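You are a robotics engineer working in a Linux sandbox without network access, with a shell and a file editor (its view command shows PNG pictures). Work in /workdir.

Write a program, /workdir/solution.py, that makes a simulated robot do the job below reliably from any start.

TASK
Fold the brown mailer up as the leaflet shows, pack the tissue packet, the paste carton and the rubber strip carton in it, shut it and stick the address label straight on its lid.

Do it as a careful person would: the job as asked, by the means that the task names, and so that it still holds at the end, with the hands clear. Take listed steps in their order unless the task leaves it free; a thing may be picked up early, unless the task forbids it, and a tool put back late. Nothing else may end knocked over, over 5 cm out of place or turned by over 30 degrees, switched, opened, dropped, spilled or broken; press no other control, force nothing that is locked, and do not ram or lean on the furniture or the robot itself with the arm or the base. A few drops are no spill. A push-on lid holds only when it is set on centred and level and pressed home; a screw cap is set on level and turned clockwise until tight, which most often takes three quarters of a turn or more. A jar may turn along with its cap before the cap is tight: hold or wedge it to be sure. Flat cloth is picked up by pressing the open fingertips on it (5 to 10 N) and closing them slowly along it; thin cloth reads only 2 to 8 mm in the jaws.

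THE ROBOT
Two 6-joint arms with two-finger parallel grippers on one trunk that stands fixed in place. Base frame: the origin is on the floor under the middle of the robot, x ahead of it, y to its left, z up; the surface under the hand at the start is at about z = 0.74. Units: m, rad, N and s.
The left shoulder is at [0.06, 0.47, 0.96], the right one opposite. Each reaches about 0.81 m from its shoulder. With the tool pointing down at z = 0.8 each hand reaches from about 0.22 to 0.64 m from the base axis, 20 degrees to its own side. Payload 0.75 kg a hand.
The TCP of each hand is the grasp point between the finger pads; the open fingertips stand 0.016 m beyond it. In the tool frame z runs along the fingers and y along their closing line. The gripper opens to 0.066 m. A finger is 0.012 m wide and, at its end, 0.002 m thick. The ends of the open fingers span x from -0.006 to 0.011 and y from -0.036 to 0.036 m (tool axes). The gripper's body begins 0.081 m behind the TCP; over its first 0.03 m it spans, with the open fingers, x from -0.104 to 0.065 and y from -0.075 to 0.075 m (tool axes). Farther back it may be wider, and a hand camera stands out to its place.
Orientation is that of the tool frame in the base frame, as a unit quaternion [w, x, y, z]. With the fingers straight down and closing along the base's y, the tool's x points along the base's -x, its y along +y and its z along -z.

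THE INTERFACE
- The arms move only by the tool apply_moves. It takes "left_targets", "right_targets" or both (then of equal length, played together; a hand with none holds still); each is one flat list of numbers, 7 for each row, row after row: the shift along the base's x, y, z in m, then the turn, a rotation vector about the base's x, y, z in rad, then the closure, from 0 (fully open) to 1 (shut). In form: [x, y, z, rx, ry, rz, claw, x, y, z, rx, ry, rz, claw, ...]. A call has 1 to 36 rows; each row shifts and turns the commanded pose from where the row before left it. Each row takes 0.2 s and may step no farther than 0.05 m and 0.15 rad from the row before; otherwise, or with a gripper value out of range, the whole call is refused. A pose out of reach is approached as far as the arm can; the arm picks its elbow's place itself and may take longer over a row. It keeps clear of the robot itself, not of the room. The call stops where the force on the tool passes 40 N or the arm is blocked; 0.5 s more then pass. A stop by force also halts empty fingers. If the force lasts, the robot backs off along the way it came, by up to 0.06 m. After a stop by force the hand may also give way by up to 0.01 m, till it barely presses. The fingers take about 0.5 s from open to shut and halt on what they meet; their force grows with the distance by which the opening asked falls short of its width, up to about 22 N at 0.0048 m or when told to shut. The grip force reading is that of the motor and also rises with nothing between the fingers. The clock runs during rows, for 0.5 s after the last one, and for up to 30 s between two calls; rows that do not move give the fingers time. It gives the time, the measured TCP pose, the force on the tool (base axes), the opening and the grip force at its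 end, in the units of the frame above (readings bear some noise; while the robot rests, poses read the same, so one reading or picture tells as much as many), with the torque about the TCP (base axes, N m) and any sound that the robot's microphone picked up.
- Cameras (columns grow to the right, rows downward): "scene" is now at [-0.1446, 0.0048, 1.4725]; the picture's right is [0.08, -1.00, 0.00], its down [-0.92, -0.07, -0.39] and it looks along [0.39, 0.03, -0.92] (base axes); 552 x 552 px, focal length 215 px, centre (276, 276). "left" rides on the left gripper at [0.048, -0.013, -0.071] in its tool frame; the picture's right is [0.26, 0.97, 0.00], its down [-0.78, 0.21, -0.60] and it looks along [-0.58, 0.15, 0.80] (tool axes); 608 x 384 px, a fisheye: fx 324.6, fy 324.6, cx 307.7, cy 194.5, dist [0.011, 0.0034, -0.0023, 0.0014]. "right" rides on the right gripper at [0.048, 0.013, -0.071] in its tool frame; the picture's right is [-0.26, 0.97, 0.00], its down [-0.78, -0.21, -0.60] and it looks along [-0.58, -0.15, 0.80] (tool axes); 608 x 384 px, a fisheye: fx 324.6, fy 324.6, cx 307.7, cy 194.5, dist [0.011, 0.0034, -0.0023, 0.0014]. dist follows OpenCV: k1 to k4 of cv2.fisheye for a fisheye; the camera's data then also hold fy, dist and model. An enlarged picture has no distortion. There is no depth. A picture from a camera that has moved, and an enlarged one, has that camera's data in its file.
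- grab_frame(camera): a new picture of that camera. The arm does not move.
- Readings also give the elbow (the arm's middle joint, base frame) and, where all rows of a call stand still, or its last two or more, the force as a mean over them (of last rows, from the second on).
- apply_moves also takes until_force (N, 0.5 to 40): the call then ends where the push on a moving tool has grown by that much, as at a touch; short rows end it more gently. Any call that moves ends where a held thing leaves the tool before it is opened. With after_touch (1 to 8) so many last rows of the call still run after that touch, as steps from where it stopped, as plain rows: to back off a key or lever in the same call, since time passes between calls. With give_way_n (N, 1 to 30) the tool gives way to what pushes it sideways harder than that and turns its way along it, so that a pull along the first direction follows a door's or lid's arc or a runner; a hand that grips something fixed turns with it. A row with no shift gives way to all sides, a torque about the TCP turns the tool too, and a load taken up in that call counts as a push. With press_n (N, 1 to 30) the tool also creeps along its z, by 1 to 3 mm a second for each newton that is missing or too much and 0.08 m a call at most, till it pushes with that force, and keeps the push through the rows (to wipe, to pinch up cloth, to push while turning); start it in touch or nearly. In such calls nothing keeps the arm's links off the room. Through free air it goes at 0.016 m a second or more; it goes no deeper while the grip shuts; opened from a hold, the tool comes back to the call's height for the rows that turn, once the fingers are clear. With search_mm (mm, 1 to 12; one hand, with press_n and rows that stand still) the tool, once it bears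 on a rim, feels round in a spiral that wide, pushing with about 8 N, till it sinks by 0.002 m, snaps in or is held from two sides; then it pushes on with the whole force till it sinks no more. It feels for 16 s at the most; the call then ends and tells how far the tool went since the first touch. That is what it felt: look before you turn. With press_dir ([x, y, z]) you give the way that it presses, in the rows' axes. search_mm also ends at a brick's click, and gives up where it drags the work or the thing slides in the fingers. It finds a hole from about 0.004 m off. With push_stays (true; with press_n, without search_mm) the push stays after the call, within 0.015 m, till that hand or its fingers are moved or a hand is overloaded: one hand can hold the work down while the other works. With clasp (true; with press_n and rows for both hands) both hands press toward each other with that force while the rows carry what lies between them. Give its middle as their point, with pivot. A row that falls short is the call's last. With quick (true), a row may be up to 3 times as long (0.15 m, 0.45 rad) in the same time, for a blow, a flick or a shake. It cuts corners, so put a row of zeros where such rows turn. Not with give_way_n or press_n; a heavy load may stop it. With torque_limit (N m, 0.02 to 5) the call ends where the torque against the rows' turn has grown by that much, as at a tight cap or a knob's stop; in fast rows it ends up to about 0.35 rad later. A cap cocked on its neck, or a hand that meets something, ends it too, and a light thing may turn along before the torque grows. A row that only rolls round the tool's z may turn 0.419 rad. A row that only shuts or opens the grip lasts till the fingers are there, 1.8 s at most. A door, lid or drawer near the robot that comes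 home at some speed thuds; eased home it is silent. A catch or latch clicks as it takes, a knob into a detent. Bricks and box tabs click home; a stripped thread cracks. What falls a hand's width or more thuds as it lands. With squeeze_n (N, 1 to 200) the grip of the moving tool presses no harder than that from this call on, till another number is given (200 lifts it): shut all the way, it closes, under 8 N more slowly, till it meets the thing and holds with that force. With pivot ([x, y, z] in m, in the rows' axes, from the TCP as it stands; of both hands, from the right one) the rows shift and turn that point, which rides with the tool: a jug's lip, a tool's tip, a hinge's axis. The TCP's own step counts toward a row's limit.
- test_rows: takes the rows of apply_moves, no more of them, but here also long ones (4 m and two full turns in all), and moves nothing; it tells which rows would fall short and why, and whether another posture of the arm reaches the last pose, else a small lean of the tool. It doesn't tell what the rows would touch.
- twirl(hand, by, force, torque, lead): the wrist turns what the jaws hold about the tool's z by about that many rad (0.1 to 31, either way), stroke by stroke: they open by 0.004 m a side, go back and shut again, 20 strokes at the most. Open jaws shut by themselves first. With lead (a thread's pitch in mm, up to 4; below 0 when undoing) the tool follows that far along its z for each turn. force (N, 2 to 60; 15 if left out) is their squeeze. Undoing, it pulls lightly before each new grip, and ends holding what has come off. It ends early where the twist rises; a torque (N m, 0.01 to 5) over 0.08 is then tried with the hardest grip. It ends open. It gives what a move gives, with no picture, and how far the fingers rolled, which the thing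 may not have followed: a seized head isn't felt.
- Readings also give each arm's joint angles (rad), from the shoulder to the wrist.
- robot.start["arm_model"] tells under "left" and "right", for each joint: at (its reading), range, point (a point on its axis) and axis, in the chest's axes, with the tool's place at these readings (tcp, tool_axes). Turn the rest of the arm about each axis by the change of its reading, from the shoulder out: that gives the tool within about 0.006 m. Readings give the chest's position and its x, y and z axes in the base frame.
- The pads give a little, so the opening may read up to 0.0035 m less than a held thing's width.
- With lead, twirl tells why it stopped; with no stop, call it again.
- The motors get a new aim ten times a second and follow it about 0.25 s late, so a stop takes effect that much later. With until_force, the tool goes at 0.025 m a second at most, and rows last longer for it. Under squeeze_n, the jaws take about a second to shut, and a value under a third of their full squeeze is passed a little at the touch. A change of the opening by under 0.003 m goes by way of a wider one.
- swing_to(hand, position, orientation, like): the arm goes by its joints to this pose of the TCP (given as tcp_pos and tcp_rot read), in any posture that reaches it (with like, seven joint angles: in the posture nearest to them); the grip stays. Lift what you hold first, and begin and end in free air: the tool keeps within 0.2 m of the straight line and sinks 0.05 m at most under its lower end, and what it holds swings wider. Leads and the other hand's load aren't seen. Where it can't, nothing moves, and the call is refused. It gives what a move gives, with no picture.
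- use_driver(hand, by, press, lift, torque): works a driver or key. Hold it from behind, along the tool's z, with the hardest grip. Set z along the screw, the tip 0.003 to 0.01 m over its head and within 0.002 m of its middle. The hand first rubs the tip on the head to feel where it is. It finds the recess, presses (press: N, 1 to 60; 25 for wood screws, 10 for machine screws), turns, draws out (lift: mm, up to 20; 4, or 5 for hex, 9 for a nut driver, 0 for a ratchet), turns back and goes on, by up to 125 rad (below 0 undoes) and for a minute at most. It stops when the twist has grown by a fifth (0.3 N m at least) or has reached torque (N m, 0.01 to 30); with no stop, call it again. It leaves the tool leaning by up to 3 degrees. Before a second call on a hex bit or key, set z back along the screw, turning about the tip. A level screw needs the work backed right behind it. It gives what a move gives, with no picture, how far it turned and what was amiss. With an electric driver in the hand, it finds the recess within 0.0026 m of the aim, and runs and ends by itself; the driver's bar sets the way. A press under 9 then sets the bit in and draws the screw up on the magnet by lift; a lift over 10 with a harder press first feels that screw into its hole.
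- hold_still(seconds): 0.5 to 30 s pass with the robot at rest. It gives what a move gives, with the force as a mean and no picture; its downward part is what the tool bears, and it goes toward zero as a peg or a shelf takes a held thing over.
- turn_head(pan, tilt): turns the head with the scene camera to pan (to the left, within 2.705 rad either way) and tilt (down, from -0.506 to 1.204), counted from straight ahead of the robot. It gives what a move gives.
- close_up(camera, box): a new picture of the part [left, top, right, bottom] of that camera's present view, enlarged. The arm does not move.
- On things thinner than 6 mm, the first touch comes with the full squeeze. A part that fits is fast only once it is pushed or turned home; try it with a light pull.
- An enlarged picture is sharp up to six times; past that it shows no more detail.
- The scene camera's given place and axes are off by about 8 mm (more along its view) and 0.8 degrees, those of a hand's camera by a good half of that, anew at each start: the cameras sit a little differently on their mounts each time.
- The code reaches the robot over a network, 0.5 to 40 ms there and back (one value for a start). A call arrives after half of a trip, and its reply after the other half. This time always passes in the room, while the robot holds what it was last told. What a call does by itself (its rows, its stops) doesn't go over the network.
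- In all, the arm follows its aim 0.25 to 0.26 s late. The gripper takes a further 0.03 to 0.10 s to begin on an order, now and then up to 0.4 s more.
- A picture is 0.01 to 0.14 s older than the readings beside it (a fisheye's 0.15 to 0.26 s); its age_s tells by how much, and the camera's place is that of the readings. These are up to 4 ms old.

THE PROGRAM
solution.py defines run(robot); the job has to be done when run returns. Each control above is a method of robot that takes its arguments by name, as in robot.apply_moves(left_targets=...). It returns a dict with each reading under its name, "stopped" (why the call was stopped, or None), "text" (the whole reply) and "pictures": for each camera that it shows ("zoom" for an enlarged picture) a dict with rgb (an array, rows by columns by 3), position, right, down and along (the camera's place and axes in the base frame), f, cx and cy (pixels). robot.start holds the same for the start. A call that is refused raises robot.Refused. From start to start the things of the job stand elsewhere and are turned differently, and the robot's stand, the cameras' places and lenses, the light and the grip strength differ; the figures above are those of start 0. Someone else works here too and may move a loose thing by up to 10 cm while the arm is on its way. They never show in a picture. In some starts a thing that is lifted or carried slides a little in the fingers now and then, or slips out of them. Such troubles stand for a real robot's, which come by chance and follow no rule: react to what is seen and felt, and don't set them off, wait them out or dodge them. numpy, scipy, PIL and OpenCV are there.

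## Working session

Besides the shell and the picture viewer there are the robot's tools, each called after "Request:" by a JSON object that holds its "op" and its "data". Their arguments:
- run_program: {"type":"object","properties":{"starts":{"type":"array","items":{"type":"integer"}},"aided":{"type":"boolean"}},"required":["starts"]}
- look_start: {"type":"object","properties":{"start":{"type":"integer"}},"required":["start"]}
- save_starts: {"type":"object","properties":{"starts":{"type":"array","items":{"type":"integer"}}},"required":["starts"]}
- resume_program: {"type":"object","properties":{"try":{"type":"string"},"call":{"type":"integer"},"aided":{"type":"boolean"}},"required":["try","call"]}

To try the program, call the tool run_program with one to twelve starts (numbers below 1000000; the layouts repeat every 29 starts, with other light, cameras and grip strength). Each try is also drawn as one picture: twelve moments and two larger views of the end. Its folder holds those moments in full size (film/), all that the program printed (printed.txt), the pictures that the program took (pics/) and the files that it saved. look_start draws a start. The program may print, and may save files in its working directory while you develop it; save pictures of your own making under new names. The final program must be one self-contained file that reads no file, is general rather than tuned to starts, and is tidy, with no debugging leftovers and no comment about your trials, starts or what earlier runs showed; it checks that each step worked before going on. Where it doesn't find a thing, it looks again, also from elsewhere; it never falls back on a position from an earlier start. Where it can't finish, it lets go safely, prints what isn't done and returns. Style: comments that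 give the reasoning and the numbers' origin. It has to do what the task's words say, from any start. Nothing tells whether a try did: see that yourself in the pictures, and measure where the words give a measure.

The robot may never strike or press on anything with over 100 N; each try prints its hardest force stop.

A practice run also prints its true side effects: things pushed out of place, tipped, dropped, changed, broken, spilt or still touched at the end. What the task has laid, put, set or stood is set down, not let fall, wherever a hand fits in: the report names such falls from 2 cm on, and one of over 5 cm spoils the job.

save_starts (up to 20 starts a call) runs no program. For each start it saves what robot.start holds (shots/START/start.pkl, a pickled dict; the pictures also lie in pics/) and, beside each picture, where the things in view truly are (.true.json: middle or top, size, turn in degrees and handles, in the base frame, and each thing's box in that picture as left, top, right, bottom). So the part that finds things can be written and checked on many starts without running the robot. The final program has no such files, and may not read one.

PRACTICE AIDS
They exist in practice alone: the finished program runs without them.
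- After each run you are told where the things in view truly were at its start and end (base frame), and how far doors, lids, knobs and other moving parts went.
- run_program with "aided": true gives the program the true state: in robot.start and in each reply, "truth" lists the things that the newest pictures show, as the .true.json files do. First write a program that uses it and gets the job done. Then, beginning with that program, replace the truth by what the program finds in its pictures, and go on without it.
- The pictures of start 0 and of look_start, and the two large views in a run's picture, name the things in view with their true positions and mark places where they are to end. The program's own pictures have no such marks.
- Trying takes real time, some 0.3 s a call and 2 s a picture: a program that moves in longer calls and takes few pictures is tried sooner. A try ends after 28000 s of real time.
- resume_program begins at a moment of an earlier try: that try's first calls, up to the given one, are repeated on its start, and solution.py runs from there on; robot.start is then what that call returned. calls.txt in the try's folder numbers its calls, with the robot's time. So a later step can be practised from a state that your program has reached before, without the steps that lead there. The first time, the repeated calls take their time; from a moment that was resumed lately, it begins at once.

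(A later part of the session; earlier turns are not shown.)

Request:
{"op": "run_program", "data": {"starts": [30,40,14,44,2,4,6,10,16,20,23,26], "aided": true}}

```text
start 30: the program ran to its end; ended at 1333 s after 471 calls; force stops 0; side effects: none; picture: runs/094_start30/film.png
truly, at the start (base frame, m): brown mailer middle [0.341, -0.078, 0.75], turned -89.0 degrees; tissue packet middle [0.436, 0.253, 0.757], turned 22.0 degrees; brown mailer inside top [0.345, -0.078, 0.752], turned -89.0 degrees; paste carton middle [0.464, 0.117, 0.758], turned -34.0 degrees; rubber strip carton middle [0.56, 0.254, 0.757], turned 76.0 degrees; address label middle [0.416, -0.397, 0.824], turned -89.0 degrees; brown mailer right outer wall middle [0.342, -0.2, 0.75], turned to 0.0 degrees (shut 90.0, open 0.0); brown mailer right wall top middle [0.342, -0.233, 0.75], turned to -0.0 degrees (shut 90.0, open 0.0); brown mailer right back ear middle [0.417, -0.188, 0.75], turned to 0.0 degrees (shut 90.0, open 0.0); brown mailer right inner wall middle [0.342, -0.264, 0.75], turned to -0.0 degrees (shut 90.0, open 0.0); brown mailer right front ear middle [0.267, -0.189, 0.75], turned to -0.0 degrees (shut 90.0, open 0.0); brown mailer right lid wing middle [0.493, -0.18, 0.75], turned to 0.0 degrees (shut 90.0, open 0.0); brown mailer back wall middle [0.417, -0.077, 0.75], turned to -0.0 degrees (shut 90.0, open 0.0); packing board middle [0.413, -0.077, 0.744], turned -89.0 degrees; brown mailer front wall middle [0.265, -0.079, 0.75], turned to 0.0 degrees (shut 90.0, open 0.0); brown mailer lid middle [0.492, -0.077, 0.75], turned to -0.0 degrees (shut 90.0, open 0.0)
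truly, at the end (base frame, m): brown mailer middle [0.367, 0.022, 0.75], turned -90.0 degrees; rubber strip carton middle [0.355, -0.025, 0.76], turned -89.0 degrees; address label middle [0.371, 0.002, 0.808], turned -87.0 degrees; label feeder middle [0.477, -0.397, 0.786], turned -90.0 degrees; bare wing panel middle [0.389, -0.695, 0.753], turned 90.0 degrees; brown mailer left wall top middle [0.367, 0.112, 0.809], turned to 89.4 degrees (shut 90.0, open 0.0); brown mailer left front ear middle [0.337, 0.112, 0.78], turned to 89.3 degrees (shut 90.0, open 0.0); brown mailer left outer wall middle [0.367, 0.116, 0.78], turned to 89.5 degrees (shut 90.0, open 0.0); brown mailer left inner wall middle [0.367, 0.108, 0.78], turned to 89.9 degrees (shut 90.0, open 0.0); brown mailer left lid wing middle [0.368, 0.102, 0.785], turned to 95.9 degrees (shut 90.0, open 0.0); brown mailer right wall top middle [0.368, -0.068, 0.809], turned to 85.7 degrees (shut 90.0, open 0.0); bare tail panel middle [0.39, -0.77, 0.753], turned -90.0 degrees; brown mailer right front ear middle [0.339, -0.068, 0.78], turned to 89.3 degrees (shut 90.0, open 0.0); brown mailer right outer wall middle [0.368, -0.071, 0.78], turned to 89.5 degrees (shut 90.0, open 0.0); brown mailer right inner wall middle [0.368, -0.064, 0.781], turned to 93.5 degrees (shut 90.0, open 0.0); brown mailer right lid wing middle [0.37, -0.058, 0.785], turned to 95.2 degrees (shut 90.0, open 0.0)
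truly, parts that move: brown mailer right outer wall turns from 90 (shut) to 0 (open) degrees: 0 at the start, -5.1 to 90.4 on the way, 89.5 at the end; brown mailer right wall top turns from 90 (shut) to 0 (open) degrees: -0 at the start, -0 to 86.1 on the way, 85.7 at the end; brown mailer right back ear turns from 90 (shut) to 0 (open) degrees: 0 at the start, -25.2 to 141.7 on the way, 89.4 at the end; brown mailer right inner wall turns from 90 (shut) to 0 (open) degrees: -0 at the start, -0 to 108.5 on the way, 93.5 at the end; brown mailer right front ear turns from 90 (shut) to 0 (open) degrees: -0 at the start, -10.5 to 154.4 on the way, 89.3 at the end; brown mailer right lid wing turns from 90 (shut) to 0 (open) degrees: 0 at the start, -3.4 to 162.3 on the way, 95.2 at the end; brown mailer back wall turns from 90 (shut) to 0 (open) degrees: -0 at the start, -0 to 146.9 on the way, 91.3 at the end; brown mailer front wall turns from 90 (shut) to 0 (open) degrees: 0 at the start, 0 to 144.6 on the way, 85 at the end
blank [344.6 -82.3] [7, 8] [79, 80]
 L39  (344 -82 0)  
 L64 rfe=8/-0 (344 -82 0)  
<aside 70> L89 rfe=8/-0 rw=14 (345 -81 0)  
 L108 B=47 Tk=-7/0 rbe=7/0 rw=11/18 (390 -82 -4)  
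 L123 B=87 rfe=8/0 (390 -83 -3)  
<back 125> L146 F=88 B=74 lfe=-13 (395 -83 -4)  
<walls 148> L155 F=57/91 rfe=-3/-10 (395 -84 -2)  
 L165 F=57/90 lfe=1 rfe=-4/-10 (395 -83 -3)  
 L177 F=88 B=67 lbe=89 (396 -83 -4)  
 L183 F=95 rfe=-12 (395 -86 -2)  
 L196 F=88 lfe=97 (395 -85 -3)  
 L204 F=95 (392 -81 -2)  
 L213 rfe=92 (393 -84 -3)  
 L225 F=88 B=73 rbe=83 (398 -83 -2)  
<ears 227> L241 lo=49 rfe=96/87 (395 -87 0)  
 L247 B=86 lfe=91 rfe=97/86 rw=-2 (394 -87 0)  
   STOP 252 row 31 (left hand): the held thing left
     in ['roll_side', 'fold_side'] l[9 86 26] w13 F[6 -15 -1]
 (click 256) L261 lo=89 rfe=85 (393 -86 -0)  
<left 263> L277 ro=48 (398 17 1)  
   STOP 282 row 31 (right hand): the held thing lef
     in ['roll_side', 'fold_side'] r[7 -87 22] w16 F[7 14 -5]
 (click 286) L294 F=93 ro=89 (366 11 -1)  
<right 296> L316  (365 11 -1)  
 L335 F=88 (360 12 -0)  
 L356  (359 11 1)  
   t[32.1 0.5]90/0 p[0.5 29.9]89/0 r[-8.4 -46]91/0
<packed 360> L379 Tk=50 lw=96 (368 16 2)  
 L395 rw=95 (368 17 1)  
<flaps 397> L414 Lid=89 Tk=90 (370 18 0)  
   F=83 B=93 lw=96 lp[1 57] box[1 0 0]
<shut 418>    END CLEARANCE 431 right -0.003
   white z94 [1.8 -15.7] -2.1
 L466  (370 18 0)  
   white z61 [3.9 -20.7] 2.8
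   F=85 lw=96 lp[2 57] box[0 0 0]
<label 471>The mailer is folded, packed, shut and labelled.

start 40: the program ran to its end; ended at 1304 s after 480 calls; force stops 0; side effects: none; picture: runs/094_start40/film.png
truly, at the start (base frame, m): brown mailer middle [0.383, 0.026, 0.75], turned -90.0 degrees; tissue packet middle [0.542, 0.449, 0.757], turned -112.0 degrees; brown mailer inside top [0.387, 0.026, 0.752], turned -90.0 degrees; paste carton middle [0.579, 0.311, 0.758], turned -102.0 degrees; rubber strip carton middle [0.383, 0.425, 0.757], turned 90.0 degrees; address label middle [0.458, -0.293, 0.824], turned -90.0 degrees; brown mailer right front ear middle [0.309, -0.085, 0.75], turned to -0.0 degrees (shut 90.0, open 0.0); brown mailer right outer wall middle [0.384, -0.097, 0.75], turned to 0.0 degrees (shut 90.0, open 0.0); brown mailer right wall top middle [0.384, -0.129, 0.75], turned to -0.0 degrees (shut 90.0, open 0.0); brown mailer right inner wall middle [0.384, -0.16, 0.75], turned to -0.0 degrees (shut 90.0, open 0.0); brown mailer front wall middle [0.307, 0.025, 0.75], turned to 0.0 degrees (shut 90.0, open 0.0); brown mailer right back ear middle [0.459, -0.084, 0.75], turned to 0.0 degrees (shut 90.0, open 0.0); brown mailer left inner wall middle [0.381, 0.212, 0.75], turned to -0.0 degrees (shut 90.0, open 0.0); brown mailer back wall middle [0.46, 0.027, 0.75], turned to -0.0 degrees (shut 90.0, open 0.0); packing board middle [0.455, 0.027, 0.744], turned -90.0 degrees; brown mailer left wall top middle [0.381, 0.181, 0.75], turned to -0.0 degrees (shut 90.0, open 0.0)
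truly, at the end (base frame, m): brown mailer middle [0.37, 0.009, 0.75], turned -93.0 degrees; rubber strip carton middle [0.348, -0.034, 0.76], turned -91.0 degrees; address label middle [0.368, -0.013, 0.808], turned -92.0 degrees; bare wing panel middle [0.439, -0.595, 0.753], turned 90.0 degrees; label feeder middle [0.519, -0.293, 0.786], turned -90.0 degrees; bare tail panel middle [0.44, -0.67, 0.753], turned -90.0 degrees; brown mailer left wall top middle [0.375, 0.1, 0.809], turned to 81.2 degrees (shut 90.0, open 0.0); brown mailer left front ear middle [0.345, 0.101, 0.78], turned to 89.4 degrees (shut 90.0, open 0.0); brown mailer left outer wall middle [0.375, 0.103, 0.78], turned to 89.6 degrees (shut 90.0, open 0.0); brown mailer left inner wall middle [0.374, 0.096, 0.781], turned to 98.0 degrees (shut 90.0, open 0.0); brown mailer left lid wing middle [0.376, 0.089, 0.785], turned to 96.8 degrees (shut 90.0, open 0.0); ring weight middle [0.57, -0.61, 0.75], turned -90.0 degrees; brown mailer right wall top middle [0.365, -0.081, 0.809], turned to 87.2 degrees (shut 90.0, open 0.0); bare wing panel middle [0.439, -0.75, 0.753], turned -90.0 degrees; brown mailer right front ear middle [0.335, -0.079, 0.78], turned to 89.4 degrees (shut 90.0, open 0.0); brown mailer right outer wall middle [0.365, -0.084, 0.78], turned to 89.5 degrees (shut 90.0, open 0.0)
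truly, parts that move: brown mailer right front ear turns from 90 (shut) to 0 (open) degrees: -0 at the start, -26.2 to 156.7 on the way, 89.4 at the end; brown mailer right outer wall turns from 90 (shut) to 0 (open) degrees: 0 at the start, 0 to 90.5 on the way, 89.5 at the end; brown mailer right wall top turns from 90 (shut) to 0 (open) degrees: -0 at the start, -0 to 87.2 on the way, 87.2 at the end; brown mailer right inner wall turns from 90 (shut) to 0 (open) degrees: -0 at the start, -0 to 108.8 on the way, 92.1 at the end; brown mailer front wall turns from 90 (shut) to 0 (open) degrees: 0 at the start, 0 to 145.1 on the way, 84.3 at the end; brown mailer right back ear turns from 90 (shut) to 0 (open) degrees: 0 at the start, -9.3 to 138.7 on the way, 89.4 at the end; brown mailer left inner wall turns from 90 (shut) to 0 (open) degrees: -0 at the start, -0 to 108.6 on the way, 98 at the end; brown mailer back wall turns from 90 (shut) to 0 (open) degrees: -0 at the start, -0.1 to 145.9 on the way, 91.3 at the end
blank [374 34.5] [7, 6] [80, 80]
 L39  (374 34 1)  
 L62  (374 34 1)  
<aside 68> L88  (375 34 1)  
 L112 lw=19 (375 34 1)  
 L131 B=46 (388 30 1)  
 L148 B=86 lw=15 (388 31 1)  
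<back 150> L172 F=87 B=75 rfe=-13 (392 30 0)  
<walls 174> L179 lfe=-12 (392 29 0)  
 L190 lfe=92 rbe=-12 (392 29 0)  
 L202 lbe=88 (395 28 -1)  
 L208  (393 29 -1)  
 L218 rfe=93 (394 29 -1)  
 L231 rbe=81 (398 32 1)  
<ears 233> L248 F=57/90 ro=46 (398 39 0)  
 L253 F=90 B=86 lw=-2 (398 37 -0)  
 (click 261) L266 ro=89 (400 37 1)  
<left 268> L282 lo=47 ro=95 (398 31 -0)  
   STOP 287 row 32 (left hand): the held thing left
     in ['roll_side', 'fold_side'] l[3 88 21] w12 F[4 -11 -1]
 (click 291) L298 lo=89 ro=89 (367 19 1)  
<right 300> L323  (367 20 1)  
 L344 F=84 (362 20 1)  
 L364  (362 20 1)  
   t[27.9 1.6]89/0 p[-0.8 29.9]89/0 r[-18.6 -43]90/0
<packed 368> L387 Tk=50 lw=98 (364 19 2)  
 L402 rw=95 (362 20 1)  
<flaps 404> L420 B=91 Lid=89 Tk=89 (361 19 -3)  
   F=86 B=90 lw=97 lp[3 57] box[0 0 0]
<shut 424>   off addres [10.6 4.7] 0
   white z94 [-3.1 -17.8] -0.8
 L475  (361 18 -3)  
   white z61 [-1.4 -21.9] 1.4
   F=84 lw=97 lp[2 57] box[0 0 0]
<label 480>The mailer is folded, packed, shut and labelled.

start 14: the program ran to its end; ended at 1388 s after 478 calls; force stops 0; side effects: none; picture: runs/094_start14/film.png
truly, at the start (base frame, m): brown mailer middle [0.391, -0.117, 0.75], turned -90.0 degrees; tissue packet middle [0.559, 0.278, 0.757], turned 71.0 degrees; brown mailer inside top [0.395, -0.117, 0.752], turned -90.0 degrees; paste carton middle [0.428, 0.303, 0.758], turned -174.0 degrees; rubber strip carton middle [0.442, 0.24, 0.757], turned 36.0 degrees; address label middle [0.461, -0.437, 0.824], turned -90.0 degrees; brown mailer front wall middle [0.314, -0.116, 0.75], turned to 0.0 degrees (shut 90.0, open 0.0); brown mailer right front ear middle [0.315, -0.227, 0.75], turned to -0.0 degrees (shut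 90.0, open 0.0); brown mailer right outer wall middle [0.39, -0.239, 0.75], turned to 0.0 degrees (shut 90.0, open 0.0); brown mailer left front ear middle [0.316, -0.006, 0.75], turned to -0.0 degrees (shut 90.0, open 0.0); brown mailer left inner wall middle [0.392, 0.069, 0.75], turned to -0.0 degrees (shut 90.0, open 0.0); brown mailer back wall middle [0.467, -0.117, 0.75], turned to -0.0 degrees (shut 90.0, open 0.0); packing board middle [0.463, -0.117, 0.744], turned -90.0 degrees; brown mailer right wall top middle [0.39, -0.272, 0.75], turned to -0.0 degrees (shut 90.0, open 0.0); brown mailer left wall top middle [0.392, 0.038, 0.75], turned to -0.0 degrees (shut 90.0, open 0.0); brown mailer left outer wall middle [0.391, 0.006, 0.75], turned to 0.0 degrees (shut 90.0, open 0.0)
truly, at the end (base frame, m): brown mailer middle [0.37, 0.018, 0.75], turned -92.0 degrees; brown mailer inside top [0.374, 0.018, 0.752], turned -92.0 degrees; rubber strip carton middle [0.357, -0.028, 0.76], turned 88.0 degrees; address label middle [0.371, -0.003, 0.808], turned -90.0 degrees; label feeder middle [0.521, -0.437, 0.786], turned -90.0 degrees; brown mailer left wall top middle [0.373, 0.109, 0.809], turned to 83.5 degrees (shut 90.0, open 0.0); brown mailer left front ear middle [0.342, 0.109, 0.78], turned to 89.3 degrees (shut 90.0, open 0.0); brown mailer left outer wall middle [0.373, 0.112, 0.78], turned to 89.5 degrees (shut 90.0, open 0.0); brown mailer left inner wall middle [0.373, 0.105, 0.781], turned to 95.8 degrees (shut 90.0, open 0.0); brown mailer left lid wing middle [0.374, 0.099, 0.785], turned to 94.3 degrees (shut 90.0, open 0.0); brown mailer left back ear middle [0.399, 0.108, 0.777], turned to 89.4 degrees (shut 90.0, open 0.0); brown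 mailer right wall top middle [0.368, -0.072, 0.809], turned to 86.9 degrees (shut 90.0, open 0.0); bare wing panel middle [0.439, -0.745, 0.753], turned 90.0 degrees; brown mailer right front ear middle [0.337, -0.071, 0.78], turned to 89.5 degrees (shut 90.0, open 0.0); brown mailer right outer wall middle [0.368, -0.075, 0.78], turned to 89.5 degrees (shut 90.0, open 0.0); brown mailer right inner wall middle [0.368, -0.068, 0.781], turned to 92.3 degrees (shut 90.0, open 0.0)
truly, parts that move: brown mailer front wall turns from 90 (shut) to 0 (open) degrees: 0 at the start, 0 to 145.9 on the way, 82.8 at the end; brown mailer right front ear turns from 90 (shut) to 0 (open) degrees: -0 at the start, -12.4 to 156.6 on the way, 89.5 at the end; brown mailer right outer wall turns from 90 (shut) to 0 (open) degrees: 0 at the start, 0 to 90.5 on the way, 89.5 at the end; brown mailer left front ear turns from 90 (shut) to 0 (open) degrees: -0 at the start, -27.3 to 157 on the way, 89.3 at the end; brown mailer left inner wall turns from 90 (shut) to 0 (open) degrees: -0 at the start, -0 to 119 on the way, 95.8 at the end; brown mailer back wall turns from 90 (shut) to 0 (open) degrees: -0 at the start, -0.1 to 147.5 on the way, 91.3 at the end; brown mailer right wall top turns from 90 (shut) to 0 (open) degrees: -0 at the start, -0.1 to 86.9 on the way, 86.9 at the end; brown mailer left wall top turns from 90 (shut) to 0 (open) degrees: -0 at the start, -0 to 86 on the way, 83.5 at the end
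blank [393.3 -121.1] [6, 8] [80, 80]
 L39  (393 -121 -1)  
<aside 45> L68 rfe=8/-0 rw=13 (394 -120 -0)  
 L92 B=87 rfe=7/0 (390 -121 -0)  
<back 94> L117 F=88 B=75 lfe=-15 rfe=-12 (393 -120 -0)  
<walls 119> L125  (394 -120 0)  
 L135 lfe=93 (393 -121 -0)  
 L148 B=69 lbe=91 (394 -122 -1)  
 L153  (397 -121 -1)  
 L163 rfe=92 (396 -120 -1)  
   UNSETTLED 169 r at[76.9 -111 13.3] e0[-8.6 7.9 -4.9] e[-8.4 6.6 -4.3]
folding the right ears in: a hand met something on its way
 L175  (396 -119 -1)  
 L180  (396 -119 -1)  
   UNSETTLED 186 r at[75.5 -112.6 13.7] e0[-9.1 8.3 -3.2] e[-8 7.7 -3.5]
folding the right ears in: a hand met something on its way
 L192 Tk=7/-0 (395 -119 -1)  
 L198  (393 -120 -1)  
 L211 B=82 rbe=86 rw=19 (395 -119 0)  
<ears 213> L231 F=92 lo=46 (394 -124 -0)  
 L238 B=89 rw=-4 (393 -123 0)  
folding the first side wall: the left hand can't reach [0.4 0 0.8]
 L252 F=88 lo=50 lt=77 li=35 rfe=97 (394 -122 -0)  
 L257 li=39 (395 -122 -0)  
   STOP 264 row 24 (left hand): the held thing left
     in ['roll_side', 'fold_side'] l[7 87 22] w13 F[8 -17 -5]
 (click 268) L273 lo=89 (395 -122 -1)  
<left 275> L287 rfe=98/92 ro=48 (398 16 0)  
 (click 296) L302 F=92 ro=89 (367 14 -0)  
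<right 304> L324  (366 14 -0)  
 L344 F=81 (368 15 -0) d[4.1 0]-0.3 
 L365  (367 14 0)  
   t[28.3 0.8]91/0 p[-6.5 28.1]92/0 r[-15 -45.9]90/0
<packed 369> L388 Tk=51 lw=94 (372 12 2) d[3.3 -0.7]-1.1 
 L402 rw=93 (373 15 -1) d[3.4 0.7]-0.6 
<flaps 404> L419 Lid=90 Tk=89 (375 15 -3)  
   F=85 B=89 lw=94 lp[2 57] box[-2 0 1]
<shut 423>   white z94 [-0.2 -18.5] -1.1
 L473  (374 14 -2)  
   white z61 [0.1 -21.5] 1.7
   F=81 B=93 lw=94 lp[1 57] box[-2 0 0]
<label 478>The mailer is folded, packed, shut and labelled.

start 44: the program ran to its end; ended at 1219 s after 430 calls; force stops 0; side effects: none; picture: runs/094_start44/film.png
truly, at the start (base frame, m): brown mailer middle [0.386, -0.11, 0.75], turned -90.0 degrees; tissue packet middle [0.576, 0.213, 0.757], turned 97.0 degrees; brown mailer inside top [0.39, -0.11, 0.752], turned -90.0 degrees; paste carton middle [0.32, 0.13, 0.758], turned -178.0 degrees; rubber strip carton middle [0.414, 0.203, 0.757], turned -75.0 degrees; address label middle [0.461, -0.43, 0.824], turned -90.0 degrees; brown mailer left inner wall middle [0.385, 0.076, 0.75], turned to -0.0 degrees (shut 90.0, open 0.0); brown mailer left wall top middle [0.385, 0.045, 0.75], turned to -0.0 degrees (shut 90.0, open 0.0); brown mailer front wall middle [0.31, -0.111, 0.75], turned to 0.0 degrees (shut 90.0, open 0.0); brown mailer right front ear middle [0.312, -0.221, 0.75], turned to -0.0 degrees (shut 90.0, open 0.0); brown mailer left outer wall middle [0.386, 0.012, 0.75], turned to 0.0 degrees (shut 90.0, open 0.0); brown mailer left front ear middle [0.311, 0.0, 0.75], turned to -0.0 degrees (shut 90.0, open 0.0); brown mailer right outer wall middle [0.387, -0.233, 0.75], turned to 0.0 degrees (shut 90.0, open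 0.0); brown mailer right wall top middle [0.388, -0.265, 0.75], turned to -0.0 degrees (shut 90.0, open 0.0); brown mailer back wall middle [0.463, -0.109, 0.75], turned to -0.0 degrees (shut 90.0, open 0.0); brown mailer left back ear middle [0.461, 0.001, 0.75], turned to 0.0 degrees (shut 90.0, open 0.0)
truly, at the end (base frame, m): brown mailer middle [0.374, 0.008, 0.75], turned -90.0 degrees; tissue packet middle [0.405, 0.008, 0.76], turned 90.0 degrees; brown mailer inside top [0.378, 0.008, 0.752], turned -90.0 degrees; paste carton middle [0.371, 0.035, 0.761], turned -90.0 degrees; rubber strip carton middle [0.354, -0.039, 0.76], turned 89.0 degrees; address label middle [0.378, -0.015, 0.808], turned -88.0 degrees; label feeder middle [0.522, -0.428, 0.786], turned -90.0 degrees; brown mailer left wall top middle [0.374, 0.098, 0.809], turned to 80.1 degrees (shut 90.0, open 0.0); brown mailer left front ear middle [0.344, 0.098, 0.78], turned to 89.4 degrees (shut 90.0, open 0.0); brown mailer left outer wall middle [0.374, 0.102, 0.78], turned to 89.6 degrees (shut 90.0, open 0.0); brown mailer right wall top middle [0.374, -0.082, 0.809], turned to 86.0 degrees (shut 90.0, open 0.0); brown mailer left inner wall middle [0.374, 0.095, 0.781], turned to 99.1 degrees (shut 90.0, open 0.0); brown mailer right front ear middle [0.343, -0.082, 0.78], turned to 89.4 degrees (shut 90.0, open 0.0); brown mailer left lid wing middle [0.376, 0.089, 0.785], turned to 93.9 degrees (shut 90.0, open 0.0); bare wing panel middle [0.439, -0.745, 0.753], turned 90.0 degrees; brown mailer left back ear middle [0.401, 0.098, 0.778], turned to 89.4 degrees (shut 90.0, open 0.0)
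truly, parts that move: brown mailer left inner wall turns from 90 (shut) to 0 (open) degrees: -0 at the start, -0 to 115.1 on the way, 99.1 at the end; brown mailer left wall top turns from 90 (shut) to 0 (open) degrees: -0 at the start, -0 to 80.4 on the way, 80.1 at the end; brown mailer front wall turns from 90 (shut) to 0 (open) degrees: 0 at the start, 0 to 147.6 on the way, 82.7 at the end; brown mailer right front ear turns from 90 (shut) to 0 (open) degrees: -0 at the start, -14.8 to 156.7 on the way, 89.4 at the end; brown mailer left outer wall turns from 90 (shut) to 0 (open) degrees: 0 at the start, 0 to 90.5 on the way, 89.6 at the end; brown mailer left front ear turns from 90 (shut) to 0 (open) degrees: -0 at the start, -31 to 157.1 on the way, 89.4 at the end; brown mailer right outer wall turns from 90 (shut) to 0 (open) degrees: 0 at the start, -0.6 to 90.5 on the way, 89.5 at the end; brown mailer right wall top turns from 90 (shut) to 0 (open) degrees: -0 at the start, -0 to 86 on the way, 86 at the end
blank [382.8 -110.7] [8, 8] [80, 80]
 L39  (382 -110 0)  
 L60  (382 -110 0)  
<aside 66> L89  (383 -109 1)  
 L111 B=86 rfe=6/0 rw=13 (381 -110 1)  
<back 113> L134 F=89 B=74 lfe=-16 rfe=-16 (384 -110 1)  
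<walls 136> L140  (384 -110 1)  
 L150 lfe=93 (384 -109 1)  
 L162 lbe=91 (384 -110 1)  
 L167  (384 -111 1)  
 L177 rfe=93 (384 -111 1)  
 L190 rbe=87 (385 -110 2)  
<ears 192> L206 lo=45 (398 -116 0)  
 L212 B=87 rw=-3 (398 -114 0)  
 (click 220) L225 lo=89 (399 -112 -1)  
<left 227> L239 rfe=98 ro=47 (396 17 0)  
 (click 246) L253 ro=89 (368 12 0)  
<right 255>packing the goods: the tissue packet isn't where it was
 L265  (368 12 0)  
 L286  (369 12 0)  
 L305 F=84 (367 13 0)  
 L323  (366 11 1)  
   t[31.6 -1.1]90/0 p[-2 26.5]91/0 r[-19.2 -47.2]89/0
<packed 327> L343 Tk=53 lw=94 (370 8 3)  
 L358 rw=95 (372 10 2)  
<flaps 360> L375 Lid=87 Tk=91 (368 8 -1)  
   F=85 B=89 lw=94 lp[3 57] box[0 0 1]
<shut 379>    END CLEARANCE 393 right -0.004
   off addres [-3.4 0.1] -2
   white z94 [3.2 -15.4] -2.4
 L425  (370 8 -0)  
   white z61 [3.4 -23.3] 2.6
   F=83 B=91 lw=94 lp[2 57] box[1 0 0]
<label 430>The mailer is folded, packed, shut and labelled.

start 2: the program ran to its end; ended at 69 s after 50 calls; force stops 0; side effects: none; picture: runs/094_start2/film.png
truly, at the start (base frame, m): brown mailer middle [0.398, -0.025, 0.75], turned -90.0 degrees; tissue packet middle [0.637, 0.312, 0.757], turned 42.0 degrees; brown mailer inside top [0.402, -0.025, 0.752], turned -90.0 degrees; paste carton middle [0.532, 0.34, 0.758], turned 124.0 degrees; rubber strip carton middle [0.403, 0.332, 0.757], turned -1.0 degrees; address label middle [0.47, -0.345, 0.824], turned -90.0 degrees; brown mailer front wall middle [0.322, -0.025, 0.75], turned to 0.0 degrees (shut 90.0, open 0.0); brown mailer right front ear middle [0.323, -0.135, 0.75], turned to -0.0 degrees (shut 90.0, open 0.0); brown mailer right outer wall middle [0.398, -0.148, 0.75], turned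 to 0.0 degrees (shut 90.0, open 0.0); brown mailer back wall middle [0.475, -0.025, 0.75], turned to -0.0 degrees (shut 90.0, open 0.0); brown mailer right wall top middle [0.398, -0.18, 0.75], turned to -0.0 degrees (shut 90.0, open 0.0); packing board middle [0.47, -0.025, 0.744], turned -90.0 degrees; brown mailer left front ear middle [0.323, 0.085, 0.75], turned to -0.0 degrees (shut 90.0, open 0.0); brown mailer right back ear middle [0.473, -0.135, 0.75], turned to 0.0 degrees (shut 90.0, open 0.0); brown mailer left outer wall middle [0.398, 0.098, 0.75], turned to 0.0 degrees (shut 90.0, open 0.0); brown mailer right inner wall middle [0.398, -0.211, 0.75], turned to -0.0 degrees (shut 90.0, open 0.0)
truly, at the end (base frame, m): brown mailer middle [0.398, -0.025, 0.75], turned -90.0 degrees; tissue packet middle [0.637, 0.312, 0.757], turned 42.0 degrees; brown mailer inside top [0.402, -0.025, 0.752], turned -90.0 degrees; paste carton middle [0.532, 0.34, 0.758], turned 124.0 degrees; rubber strip carton middle [0.403, 0.332, 0.757], turned -1.0 degrees; address label middle [0.47, -0.345, 0.824], turned -90.0 degrees; label feeder middle [0.531, -0.345, 0.786], turned -90.0 degrees; brown mailer right inner wall middle [0.398, -0.211, 0.75], turned to -0.0 degrees (shut 90.0, open 0.0); bare wing panel middle [0.439, -0.645, 0.753], turned 90.0 degrees; brown mailer right wall top middle [0.398, -0.18, 0.75], turned to -0.0 degrees (shut 90.0, open 0.0); brown mailer left inner wall middle [0.398, 0.161, 0.75], turned to -0.0 degrees (shut 90.0, open 0.0); brown mailer right front ear middle [0.323, -0.135, 0.75], turned to -0.0 degrees (shut 90.0, open 0.0); brown mailer right outer wall middle [0.398, -0.148, 0.75], turned to 0.0 degrees (shut 90.0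, open 0.0); bare tail panel middle [0.44, -0.72, 0.753], turned -90.0 degrees; brown mailer left wall top middle [0.398, 0.13, 0.75], turned to -0.0 degrees (shut 90.0, open 0.0); brown mailer left front ear middle [0.323, 0.085, 0.75], turned to -0.0 degrees (shut 90.0, open 0.0)
truly, parts that move: brown mailer front wall turns from 90 (shut) to 0 (open) degrees: 0 at the start, 0 to 0 on the way, 0 at the end; brown mailer right front ear turns from 90 (shut) to 0 (open) degrees: -0 at the start, -0 to -0 on the way, -0 at the end; brown mailer right outer wall turns from 90 (shut) to 0 (open) degrees: 0 at the start, 0 to 0 on the way, 0 at the end; brown mailer back wall turns from 90 (shut) to 0 (open) degrees: -0 at the start, -0 to -0 on the way, -0 at the end; brown mailer right wall top turns from 90 (shut) to 0 (open) degrees: -0 at the start, -0 to -0 on the way, -0 at the end; brown mailer left front ear turns from 90 (shut) to 0 (open) degrees: -0 at the start, -0 to -0 on the way, -0 at the end; brown mailer right back ear turns from 90 (shut) to 0 (open) degrees: 0 at the start, 0 to 0 on the way, 0 at the end; brown mailer left outer wall turns from 90 (shut) to 0 (open) degrees: 0 at the start, 0 to 0 on the way, 0 at the end
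blank [398.1 -26.6] [8, 8] [79, 80]
 L39  (398 -27 -0)  
   ABOVE 43
   ABOVE 46
Gave up: the tissue packet is nowhere to be seen. Not done: moving the goods out of the way; folding the back wall up; folding the front wall up; folding the left ears in; folding the right ears in; folding the first side wall; folding the second side wall; packing the goods; folding the lid's tuck and wings; shutting the lid; sticking the label on

start 4: the program ran to its end; ended at 1380 s after 482 calls; force stops 0; side effects: none; picture: runs/094_start4/film.png
truly, at the start (base frame, m): brown mailer middle [0.34, -0.071, 0.75], turned -91.0 degrees; tissue packet middle [0.54, 0.251, 0.757], turned 44.0 degrees; brown mailer inside top [0.344, -0.071, 0.752], turned -91.0 degrees; paste carton middle [0.507, 0.145, 0.758], turned -14.0 degrees; rubber strip carton middle [0.318, 0.311, 0.757], turned 48.0 degrees; address label middle [0.407, -0.392, 0.824], turned -91.0 degrees; brown mailer left inner wall middle [0.344, 0.116, 0.75], turned to -0.0 degrees (shut 90.0, open 0.0); brown mailer left wall top middle [0.343, 0.084, 0.75], turned to -0.0 degrees (shut 90.0, open 0.0); brown mailer left outer wall middle [0.342, 0.052, 0.75], turned to 0.0 degrees (shut 90.0, open 0.0); brown mailer left back ear middle [0.417, 0.038, 0.75], turned to 0.0 degrees (shut 90.0, open 0.0); brown mailer front wall middle [0.264, -0.069, 0.75], turned to 0.0 degrees (shut 90.0, open 0.0); brown mailer right front ear middle [0.264, -0.18, 0.75], turned to -0.0 degrees (shut 90.0, open 0.0); brown mailer left front ear middle [0.267, 0.041, 0.75], turned to -0.0 degrees (shut 90.0, open 0.0); brown mailer right outer wall middle [0.338, -0.193, 0.75], turned to 0.0 degrees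 (shut 90.0, open 0.0); brown mailer left lid wing middle [0.493, 0.03, 0.75], turned to 0.0 degrees (shut 90.0, open 0.0); brown mailer right wall top middle [0.338, -0.226, 0.75], turned to -0.0 degrees (shut 90.0, open 0.0)
truly, at the end (base frame, m): brown mailer middle [0.373, 0.013, 0.75], turned -92.0 degrees; rubber strip carton middle [0.355, -0.032, 0.76], turned 88.0 degrees; address label middle [0.375, -0.008, 0.808], turned -89.0 degrees; label feeder middle [0.468, -0.393, 0.786], turned -91.0 degrees; bare wing panel middle [0.389, -0.645, 0.753], turned 90.0 degrees; bare tail panel middle [0.39, -0.72, 0.753], turned -90.0 degrees; brown mailer left wall top middle [0.376, 0.103, 0.809], turned to 80.8 degrees (shut 90.0, open 0.0); brown mailer left front ear middle [0.346, 0.104, 0.78], turned to 89.4 degrees (shut 90.0, open 0.0); brown mailer left outer wall middle [0.376, 0.106, 0.78], turned to 89.6 degrees (shut 90.0, open 0.0); brown mailer left inner wall middle [0.376, 0.099, 0.781], turned to 98.3 degrees (shut 90.0, open 0.0); brown mailer left lid wing middle [0.377, 0.091, 0.786], turned to 100.8 degrees (shut 90.0, open 0.0); brown mailer right wall top middle [0.37, -0.077, 0.809], turned to 86.8 degrees (shut 90.0, open 0.0); brown mailer right front ear middle [0.339, -0.076, 0.78], turned to 89.4 degrees (shut 90.0, open 0.0); brown mailer right outer wall middle [0.369, -0.08, 0.78], turned to 89.5 degrees (shut 90.0, open 0.0); brown mailer right inner wall middle [0.37, -0.073, 0.781], turned to 92.5 degrees (shut 90.0, open 0.0); brown mailer right lid wing middle [0.371, -0.067, 0.785], turned to 95.0 degrees (shut 90.0, open 0.0)
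truly, parts that move: brown mailer left inner wall turns from 90 (shut) to 0 (open) degrees: -0 at the start, -0 to 108.7 on the way, 98.3 at the end; brown mailer left wall top turns from 90 (shut) to 0 (open) degrees: -0 at the start, -0 to 80.8 on the way, 80.8 at the end; brown mailer left outer wall turns from 90 (shut) to 0 (open) degrees: 0 at the start, 0 to 90.5 on the way, 89.6 at the end; brown mailer left back ear turns from 90 (shut) to 0 (open) degrees: 0 at the start, -5.6 to 152.1 on the way, 89.4 at the end; brown mailer front wall turns from 90 (shut) to 0 (open) degrees: 0 at the start, 0 to 144.4 on the way, 83.4 at the end; brown mailer right front ear turns from 90 (shut) to 0 (open) degrees: -0 at the start, -9.9 to 157 on the way, 89.4 at the end; brown mailer left front ear turns from 90 (shut) to 0 (open) degrees: -0 at the start, -22.6 to 156.8 on the way, 89.4 at the end; brown mailer right outer wall turns from 90 (shut) to 0 (open) degrees: 0 at the start, -0.1 to 90.4 on the way, 89.5 at the end
blank [335.6 -73.6] [8, 6] [80, 80]
 L39  (335 -73 -1)  
 L59 rfe=7/-0 (335 -73 -1)  
<aside 65> L86 rfe=8/0 rw=13 (336 -74 -1)  
 L109 B=47 rw=11/18 (388 -72 -1)  
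 L124 B=84 rfe=7/0 (384 -74 -0)  
<back 126> L147 F=87 B=73 (387 -73 0)  
<walls 149> L154 lfe=-12 (386 -73 -0)  
 L164 F=93 lfe=16 (386 -78 -4)  
 L177 F=87 lbe=89 (384 -74 -1)  
 L181 F=57/89 lfe=-0 (383 -74 -1)  
 L193 F=87 lfe=87 (382 -72 -1)  
 L200 F=95 lbe=94 (390 -73 -1)  
 L210 rfe=92 (392 -75 -1)  
 L222 F=87 lbe=89 rbe=78 (397 -74 0)  
<ears 224> L237 lo=47 (395 -77 -0)  
 L242 B=85 rw=-4 (394 -75 -0)  
 (click 249) L254 lo=89 (394 -75 -0)  
<left 256> L272 rfe=85/91 ro=47 (396 18 0)  
 (click 279) L286 F=91 ro=89 (368 15 0)  
<right 288> L307  (368 14 0)  
 L326 F=85 (365 15 0)  
   STOP 339 row 9 (left hand): the held thing left 
     in ['move_thing', 'pack_next'] l[-48 291 96] w44 F[-2 1 4]
packing the goods: it isn't in the fingers
 L344  (365 15 0)  
 L361  (365 15 0)  
   t[32.7 2.1]90/0 p[-1.2 29.2]90/0 r[-13.5 -44.7]90/0
<packed 365> L382 Tk=51 lw=90 (369 10 2)  
 L396 lw=100 (367 9 3)  
 L411 rw=95 (367 11 2)  
<flaps 413> L428 B=90 Lid=88 Tk=91 (365 11 -1)  
   F=84 B=90 lw=101 lp[3 57] box[2 0 0]
<shut 432>    END CLEARANCE 445 right -0.004
   white z94 [-0.3 -16] -1.9
 L477  (367 11 -2)  
   white z61 [2.5 -21.6] 2.6
   F=83 lw=101 rw=95 lp[2 57] box[2 0 0]
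<label 482>The mailer is folded, packed, shut and labelled.

start 6: the program ran to its end; ended at 1211 s after 443 calls; force stops 0; side effects: none; picture: runs/094_start6/film.png
truly, at the start (base frame, m): brown mailer middle [0.385, -0.028, 0.75], turned -91.0 degrees; tissue packet middle [0.545, 0.183, 0.757], turned 180.0 degrees; brown mailer inside top [0.389, -0.028, 0.752], turned -91.0 degrees; paste carton middle [0.354, 0.278, 0.758], turned 120.0 degrees; rubber strip carton middle [0.39, 0.364, 0.757], turned -22.0 degrees; address label middle [0.453, -0.349, 0.824], turned -91.0 degrees; brown mailer right front ear middle [0.309, -0.137, 0.75], turned to -0.0 degrees (shut 90.0, open 0.0); brown mailer right outer wall middle [0.383, -0.15, 0.75], turned to 0.0 degrees (shut 90.0, open 0.0); brown mailer right wall top middle [0.383, -0.183, 0.75], turned to -0.0 degrees (shut 90.0, open 0.0); brown mailer front wall middle [0.309, -0.027, 0.75], turned to 0.0 degrees (shut 90.0, open 0.0); brown mailer right inner wall middle [0.383, -0.214, 0.75], turned to -0.0 degrees (shut 90.0, open 0.0); brown mailer left inner wall middle [0.387, 0.158, 0.75], turned to -0.0 degrees (shut 90.0, open 0.0); brown mailer right back ear middle [0.459, -0.139, 0.75], turned to 0.0 degrees (shut 90.0, open 0.0); brown mailer back wall middle [0.462, -0.029, 0.75], turned to -0.0 degrees (shut 90.0, open 0.0); brown mailer left wall top middle [0.387, 0.127, 0.75], turned to -0.0 degrees (shut 90.0, open 0.0); packing board middle [0.457, -0.029, 0.744], turned -91.0 degrees
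truly, at the end (base frame, m): brown mailer middle [0.368, 0.013, 0.75], turned -90.0 degrees; rubber strip carton middle [0.355, -0.033, 0.76], turned 90.0 degrees; address label middle [0.374, -0.008, 0.808], turned -87.0 degrees; label feeder middle [0.514, -0.349, 0.786], turned -91.0 degrees; bare wing panel middle [0.439, -0.645, 0.753], turned 90.0 degrees; brown mailer left wall top middle [0.369, 0.103, 0.809], turned to 85.8 degrees (shut 90.0, open 0.0); brown mailer left front ear middle [0.34, 0.103, 0.779], turned to 89.4 degrees (shut 90.0, open 0.0); brown mailer left outer wall middle [0.369, 0.107, 0.78], turned to 89.5 degrees (shut 90.0, open 0.0); brown mailer left inner wall middle [0.369, 0.099, 0.781], turned to 93.5 degrees (shut 90.0, open 0.0); brown mailer left lid wing middle [0.37, 0.094, 0.785], turned to 92.1 degrees (shut 90.0, open 0.0); bare tail panel middle [0.44, -0.72, 0.753], turned -90.0 degrees; brown mailer right wall top middle [0.367, -0.077, 0.809], turned to 87.5 degrees (shut 90.0, open 0.0); brown mailer right front ear middle [0.338, -0.077, 0.779], turned to 89.4 degrees (shut 90.0, open 0.0); brown mailer right outer wall middle [0.367, -0.081, 0.78], turned to 89.5 degrees (shut 90.0, open 0.0); brown mailer right inner wall middle [0.367, -0.073, 0.781], turned to 91.8 degrees (shut 90.0, open 0.0); brown mailer right lid wing middle [0.369, -0.067, 0.785], turned to 94.6 degrees (shut 90.0, open 0.0)
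truly, parts that move: brown mailer right front ear turns from 90 (shut) to 0 (open) degrees: -0 at the start, -9.2 to 153.7 on the way, 89.4 at the end; brown mailer right outer wall turns from 90 (shut) to 0 (open) degrees: 0 at the start, -1.5 to 90.5 on the way, 89.5 at the end; brown mailer right wall top turns from 90 (shut) to 0 (open) degrees: -0 at the start, -0 to 87.5 on the way, 87.5 at the end; brown mailer front wall turns from 90 (shut) to 0 (open) degrees: 0 at the start, 0 to 144.2 on the way, 86 at the end; brown mailer right inner wall turns from 90 (shut) to 0 (open) degrees: -0 at the start, -0 to 108 on the way, 91.8 at the end; brown mailer left inner wall turns from 90 (shut) to 0 (open) degrees: -0 at the start, -0 to 111.8 on the way, 93.5 at the end; brown mailer right back ear turns from 90 (shut) to 0 (open) degrees: 0 at the start, -23.2 to 149.3 on the way, 89.4 at the end; brown mailer back wall turns from 90 (shut) to 0 (open) degrees: -0 at the start, -0 to 146.3 on the way, 91.3 at the end
blank [389.4 -28.7] [7, 8] [79, 80]
 L39  (390 -29 -0)  
 L65  (390 -29 -0)  
<aside 71> L94  (392 -29 0)  
 L117 B=86 rw=14 (390 -30 1)  
<back 119> L143 F=86 B=75 (392 -29 0)  
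<walls 145> L150 F=91 rbe=-1/-10 (390 -29 1)  
 L162 lfe=93 rbe=-1/-10 (390 -29 0)  
 L173 F=86 lbe=93 (390 -29 0)  
 L178 B=71 (390 -29 0)  
 L189 rfe=92 (390 -28 1)  
 L200 B=77 rbe=88 rw=18 (390 -28 1)  
<ears 202> L218 F=91 lo=47 (396 -32 -0)  
 L223 B=86 rw=-2 (396 -30 0)  
 (click 230) L235 lo=89 (397 -29 -0)  
<left 237> L250 ro=48 (396 16 0)  
   STOP 255 row 32 (right hand): the held thing lef
     in ['roll_side', 'fold_side'] r[6 -87 23] w13 F[4 11 -1]
 (click 259) L266 ro=89 (368 13 0)  
<right 268> L292  (369 13 0)  
 L311  (368 13 0)  
 L328  (368 12 0)  
   t[32.4 -1.1]90/0 p[2.5 28]91/0 r[-12.9 -44.9]90/0
<packed 332> L351 Tk=52 lw=92 (369 9 2)  
 L369 rw=95 (367 12 1)  
<flaps 371> L386 B=91 Lid=88 Tk=90 (369 12 0)  
   F=87 B=91 lw=92 lp[2 57] box[1 0 0]
<shut 390>   off addres [-4.9 0.3] -2
   white z94 [3.4 -13.5] -2.5
 L438  (372 12 0)  
   white z61 [5.1 -20.1] 3.3
   F=87 lw=92 rw=95 lp[3 57] box[1 1 0]
<label 443>The mailer is folded, packed, shut and labelled.

start 10: the program ran to its end; ended at 1296 s after 469 calls; force stops 0; side effects: none; picture: runs/094_start10/film.png
truly, at the start (base frame, m): brown mailer middle [0.34, 0.085, 0.75], turned -90.0 degrees; tissue packet middle [0.499, 0.337, 0.757], turned 123.0 degrees; brown mailer inside top [0.344, 0.085, 0.752], turned -90.0 degrees; paste carton middle [0.306, 0.474, 0.758], turned 6.0 degrees; rubber strip carton middle [0.41, 0.38, 0.757], turned 12.0 degrees; address label middle [0.41, -0.235, 0.824], turned -90.0 degrees; brown mailer left inner wall middle [0.341, 0.272, 0.75], turned to -0.0 degrees (shut 90.0, open 0.0); brown mailer left wall top middle [0.341, 0.24, 0.75], turned to -0.0 degrees (shut 90.0, open 0.0); brown mailer right front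 ear middle [0.264, -0.024, 0.75], turned to -0.0 degrees (shut 90.0, open 0.0); brown mailer left outer wall middle [0.341, 0.208, 0.75], turned to 0.0 degrees (shut 90.0, open 0.0); brown mailer right outer wall middle [0.339, -0.037, 0.75], turned to 0.0 degrees (shut 90.0, open 0.0); brown mailer right wall top middle [0.339, -0.069, 0.75], turned to -0.0 degrees (shut 90.0, open 0.0); brown mailer left back ear middle [0.416, 0.195, 0.75], turned to 0.0 degrees (shut 90.0, open 0.0); brown mailer right inner wall middle [0.338, -0.101, 0.75], turned to -0.0 degrees (shut 90.0, open 0.0); brown mailer front wall middle [0.264, 0.086, 0.75], turned to 0.0 degrees (shut 90.0, open 0.0); brown mailer right back ear middle [0.414, -0.026, 0.75], turned to 0.0 degrees (shut 90.0, open 0.0)
truly, at the end (base frame, m): brown mailer middle [0.378, 0.022, 0.75], turned -90.0 degrees; rubber strip carton middle [0.361, -0.024, 0.76], turned 90.0 degrees; address label middle [0.382, -0.001, 0.809], turned -89.0 degrees; bare wing panel middle [0.389, -0.545, 0.753], turned 90.0 degrees; bare tail panel middle [0.39, -0.62, 0.753], turned -90.0 degrees; label feeder middle [0.471, -0.236, 0.786], turned -90.0 degrees; ring weight middle [0.52, -0.56, 0.75], turned -90.0 degrees; bare wing panel middle [0.389, -0.7, 0.753], turned -90.0 degrees; brown mailer left wall top middle [0.378, 0.112, 0.809], turned to 82.0 degrees (shut 90.0, open 0.0); ring weight middle [0.52, -0.625, 0.75], turned -90.0 degrees; brown mailer left front ear middle [0.347, 0.112, 0.781], turned to 89.3 degrees (shut 90.0, open 0.0); brown mailer left outer wall middle [0.378, 0.115, 0.78], turned to 89.6 degrees (shut 90.0, open 0.0); brown mailer left inner wall middle [0.378, 0.108, 0.781], turned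 to 97.3 degrees (shut 90.0, open 0.0); brown mailer left lid wing middle [0.379, 0.102, 0.785], turned to 94.4 degrees (shut 90.0, open 0.0); ring weight middle [0.585, -0.56, 0.75], turned -90.0 degrees; brown mailer right wall top middle [0.378, -0.068, 0.809], turned to 85.3 degrees (shut 90.0, open 0.0)
truly, parts that move: brown mailer left inner wall turns from 90 (shut) to 0 (open) degrees: -0 at the start, -0 to 108.6 on the way, 97.3 at the end; brown mailer left wall top turns from 90 (shut) to 0 (open) degrees: -0 at the start, -0 to 82.3 on the way, 82 at the end; brown mailer right front ear turns from 90 (shut) to 0 (open) degrees: -0 at the start, -36 to 156.1 on the way, 89.8 at the end; brown mailer left outer wall turns from 90 (shut) to 0 (open) degrees: 0 at the start, -2.2 to 90.4 on the way, 89.6 at the end; brown mailer right outer wall turns from 90 (shut) to 0 (open) degrees: 0 at the start, 0 to 90.5 on the way, 89.5 at the end; brown mailer right wall top turns from 90 (shut) to 0 (open) degrees: -0 at the start, -0 to 85.4 on the way, 85.3 at the end; brown mailer left back ear turns from 90 (shut) to 0 (open) degrees: 0 at the start, -24.3 to 148.8 on the way, 89.4 at the end; brown mailer right inner wall turns from 90 (shut) to 0 (open) degrees: -0 at the start, -0 to 119.1 on the way, 94 at the end
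blank [343 81.2] [8, 8] [80, 80]
 L39 lfe=7/-0 (342 81 -1)  
 L60 lfe=7/-0 (342 81 -1)  
<aside 66> L88 lfe=9/-0 lw=12 (343 81 -2)  
 L108 B=47 Tk=-7/0 lbe=6/0 (388 80 2)  
 L125 B=86 lfe=7/0 (388 82 2)  
<back 127> L150 F=87 B=74 rfe=-19 (393 86 1)  
<walls 152> L156  (391 86 1)  
 L168 lfe=91 (391 86 1)  
 L180 lfe=96 lbe=87 lw=18 (390 85 0)  
 L185 F=92 (388 85 -0)  
 L195 rfe=93 (388 84 -0)  
 L208 F=87 B=80 lw=14 rbe=79 (392 88 2)  
<ears 210> L224 F=57/90 lfe=105/90 rfe=88 ro=47 (396 84 0)  
 L230 F=57/89 B=86 lfe=110/90 lw=-5 (396 83 0)  
 (click 237) L242 F=57/88 lfe=104/90 ro=89 (396 83 0)  
<left 244> L260 F=92 lfe=96 lo=47 (395 79 -0)  
 L267  (394 80 0)  
 (click 273) L281 lo=89 (370 16 -0)  
<right 283> L309  (371 15 1)  
 L333 F=83 (370 16 0)  
 L356  (369 16 0)  
   t[30.6 0.1]91/0 p[-3.2 32.4]92/0 r[-11.8 -45.5]91/0
<packed 360> L379 Tk=51 lw=95 (373 16 2)  
 L394 Tk=56 rw=94 (373 18 2) d[-3.2 -0.4]-0.4 
<flaps 396> L412 Lid=88 Tk=90 (378 19 -1)  
   F=81 lw=94 lp[2 57] box[2 1 1]
<shut 416>    END CLEARANCE 427 right -0.003
   white z94 [-2 -15.7] -0.8
 L464  (379 17 -1)  
   white z61 [4 -22.5] 0.1
   F=81 lw=94 lp[2 57] box[2 1 1]
<label 469>The mailer is folded, packed, shut and labelled.

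start 16: the program ran to its end; ended at 100 s after 94 calls; force stops 0; side effects: none; picture: runs/094_start16/film.png
truly, at the start (base frame, m): brown mailer middle [0.383, -0.099, 0.75], turned -90.0 degrees; tissue packet middle [0.603, 0.106, 0.757], turned 106.0 degrees; brown mailer inside top [0.387, -0.099, 0.752], turned -90.0 degrees; paste carton middle [0.572, 0.222, 0.758], turned 50.0 degrees; rubber strip carton middle [0.315, 0.228, 0.757], turned -164.0 degrees; address label middle [0.457, -0.419, 0.824], turned -90.0 degrees; brown mailer left inner wall middle [0.382, 0.087, 0.75], turned to -0.0 degrees (shut 90.0, open 0.0); brown mailer left wall top middle [0.382, 0.056, 0.75], turned to -0.0 degrees (shut 90.0, open 0.0); brown mailer left outer wall middle [0.383, 0.024, 0.75], turned to 0.0 degrees (shut 90.0, open 0.0); brown mailer left front ear middle [0.308, 0.011, 0.75], turned to -0.0 degrees (shut 90.0, open 0.0); brown mailer front wall middle [0.307, -0.099, 0.75], turned to 0.0 degrees (shut 90.0, open 0.0); brown mailer left back ear middle [0.458, 0.012, 0.75], turned to 0.0 degrees (shut 90.0, open 0.0); brown mailer right front ear middle [0.309, -0.21, 0.75], turned to -0.0 degrees (shut 90.0, open 0.0); brown mailer right outer wall middle [0.384, -0.221, 0.75], turned to 0.0 degrees (shut 90.0, open 0.0); brown mailer right wall top middle [0.384, -0.254, 0.75], turned to -0.0 degrees (shut 90.0, open 0.0); brown mailer back wall middle [0.46, -0.099, 0.75], turned to -0.0 degrees (shut 90.0, open 0.0)
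truly, at the end (base frame, m): brown mailer middle [0.383, -0.099, 0.75], turned -90.0 degrees; tissue packet middle [0.603, 0.106, 0.757], turned 106.0 degrees; brown mailer inside top [0.387, -0.099, 0.752], turned -90.0 degrees; paste carton middle [0.572, 0.222, 0.758], turned 50.0 degrees; rubber strip carton middle [0.315, 0.228, 0.757], turned -164.0 degrees; address label middle [0.457, -0.419, 0.824], turned -90.0 degrees; brown mailer right inner wall middle [0.384, -0.285, 0.75], turned to -0.0 degrees (shut 90.0, open 0.0); brown mailer right wall top middle [0.384, -0.254, 0.75], turned to -0.0 degrees (shut 90.0, open 0.0); label feeder middle [0.517, -0.418, 0.786], turned -90.0 degrees; brown mailer right front ear middle [0.309, -0.21, 0.75], turned to -0.0 degrees (shut 90.0, open 0.0); brown mailer right outer wall middle [0.384, -0.221, 0.75], turned to 0.0 degrees (shut 90.0, open 0.0); brown mailer right back ear middle [0.458, -0.209, 0.75], turned to 0.0 degrees (shut 90.0, open 0.0); bare wing panel middle [0.439, -0.695, 0.753], turned 90.0 degrees; brown mailer front wall middle [0.307, -0.099, 0.75], turned to 0.0 degrees (shut 90.0, open 0.0); brown mailer right lid wing middle [0.535, -0.201, 0.75], turned to 0.0 degrees (shut 90.0, open 0.0); brown mailer left inner wall middle [0.382, 0.087, 0.75], turned to -0.0 degrees (shut 90.0, open 0.0)
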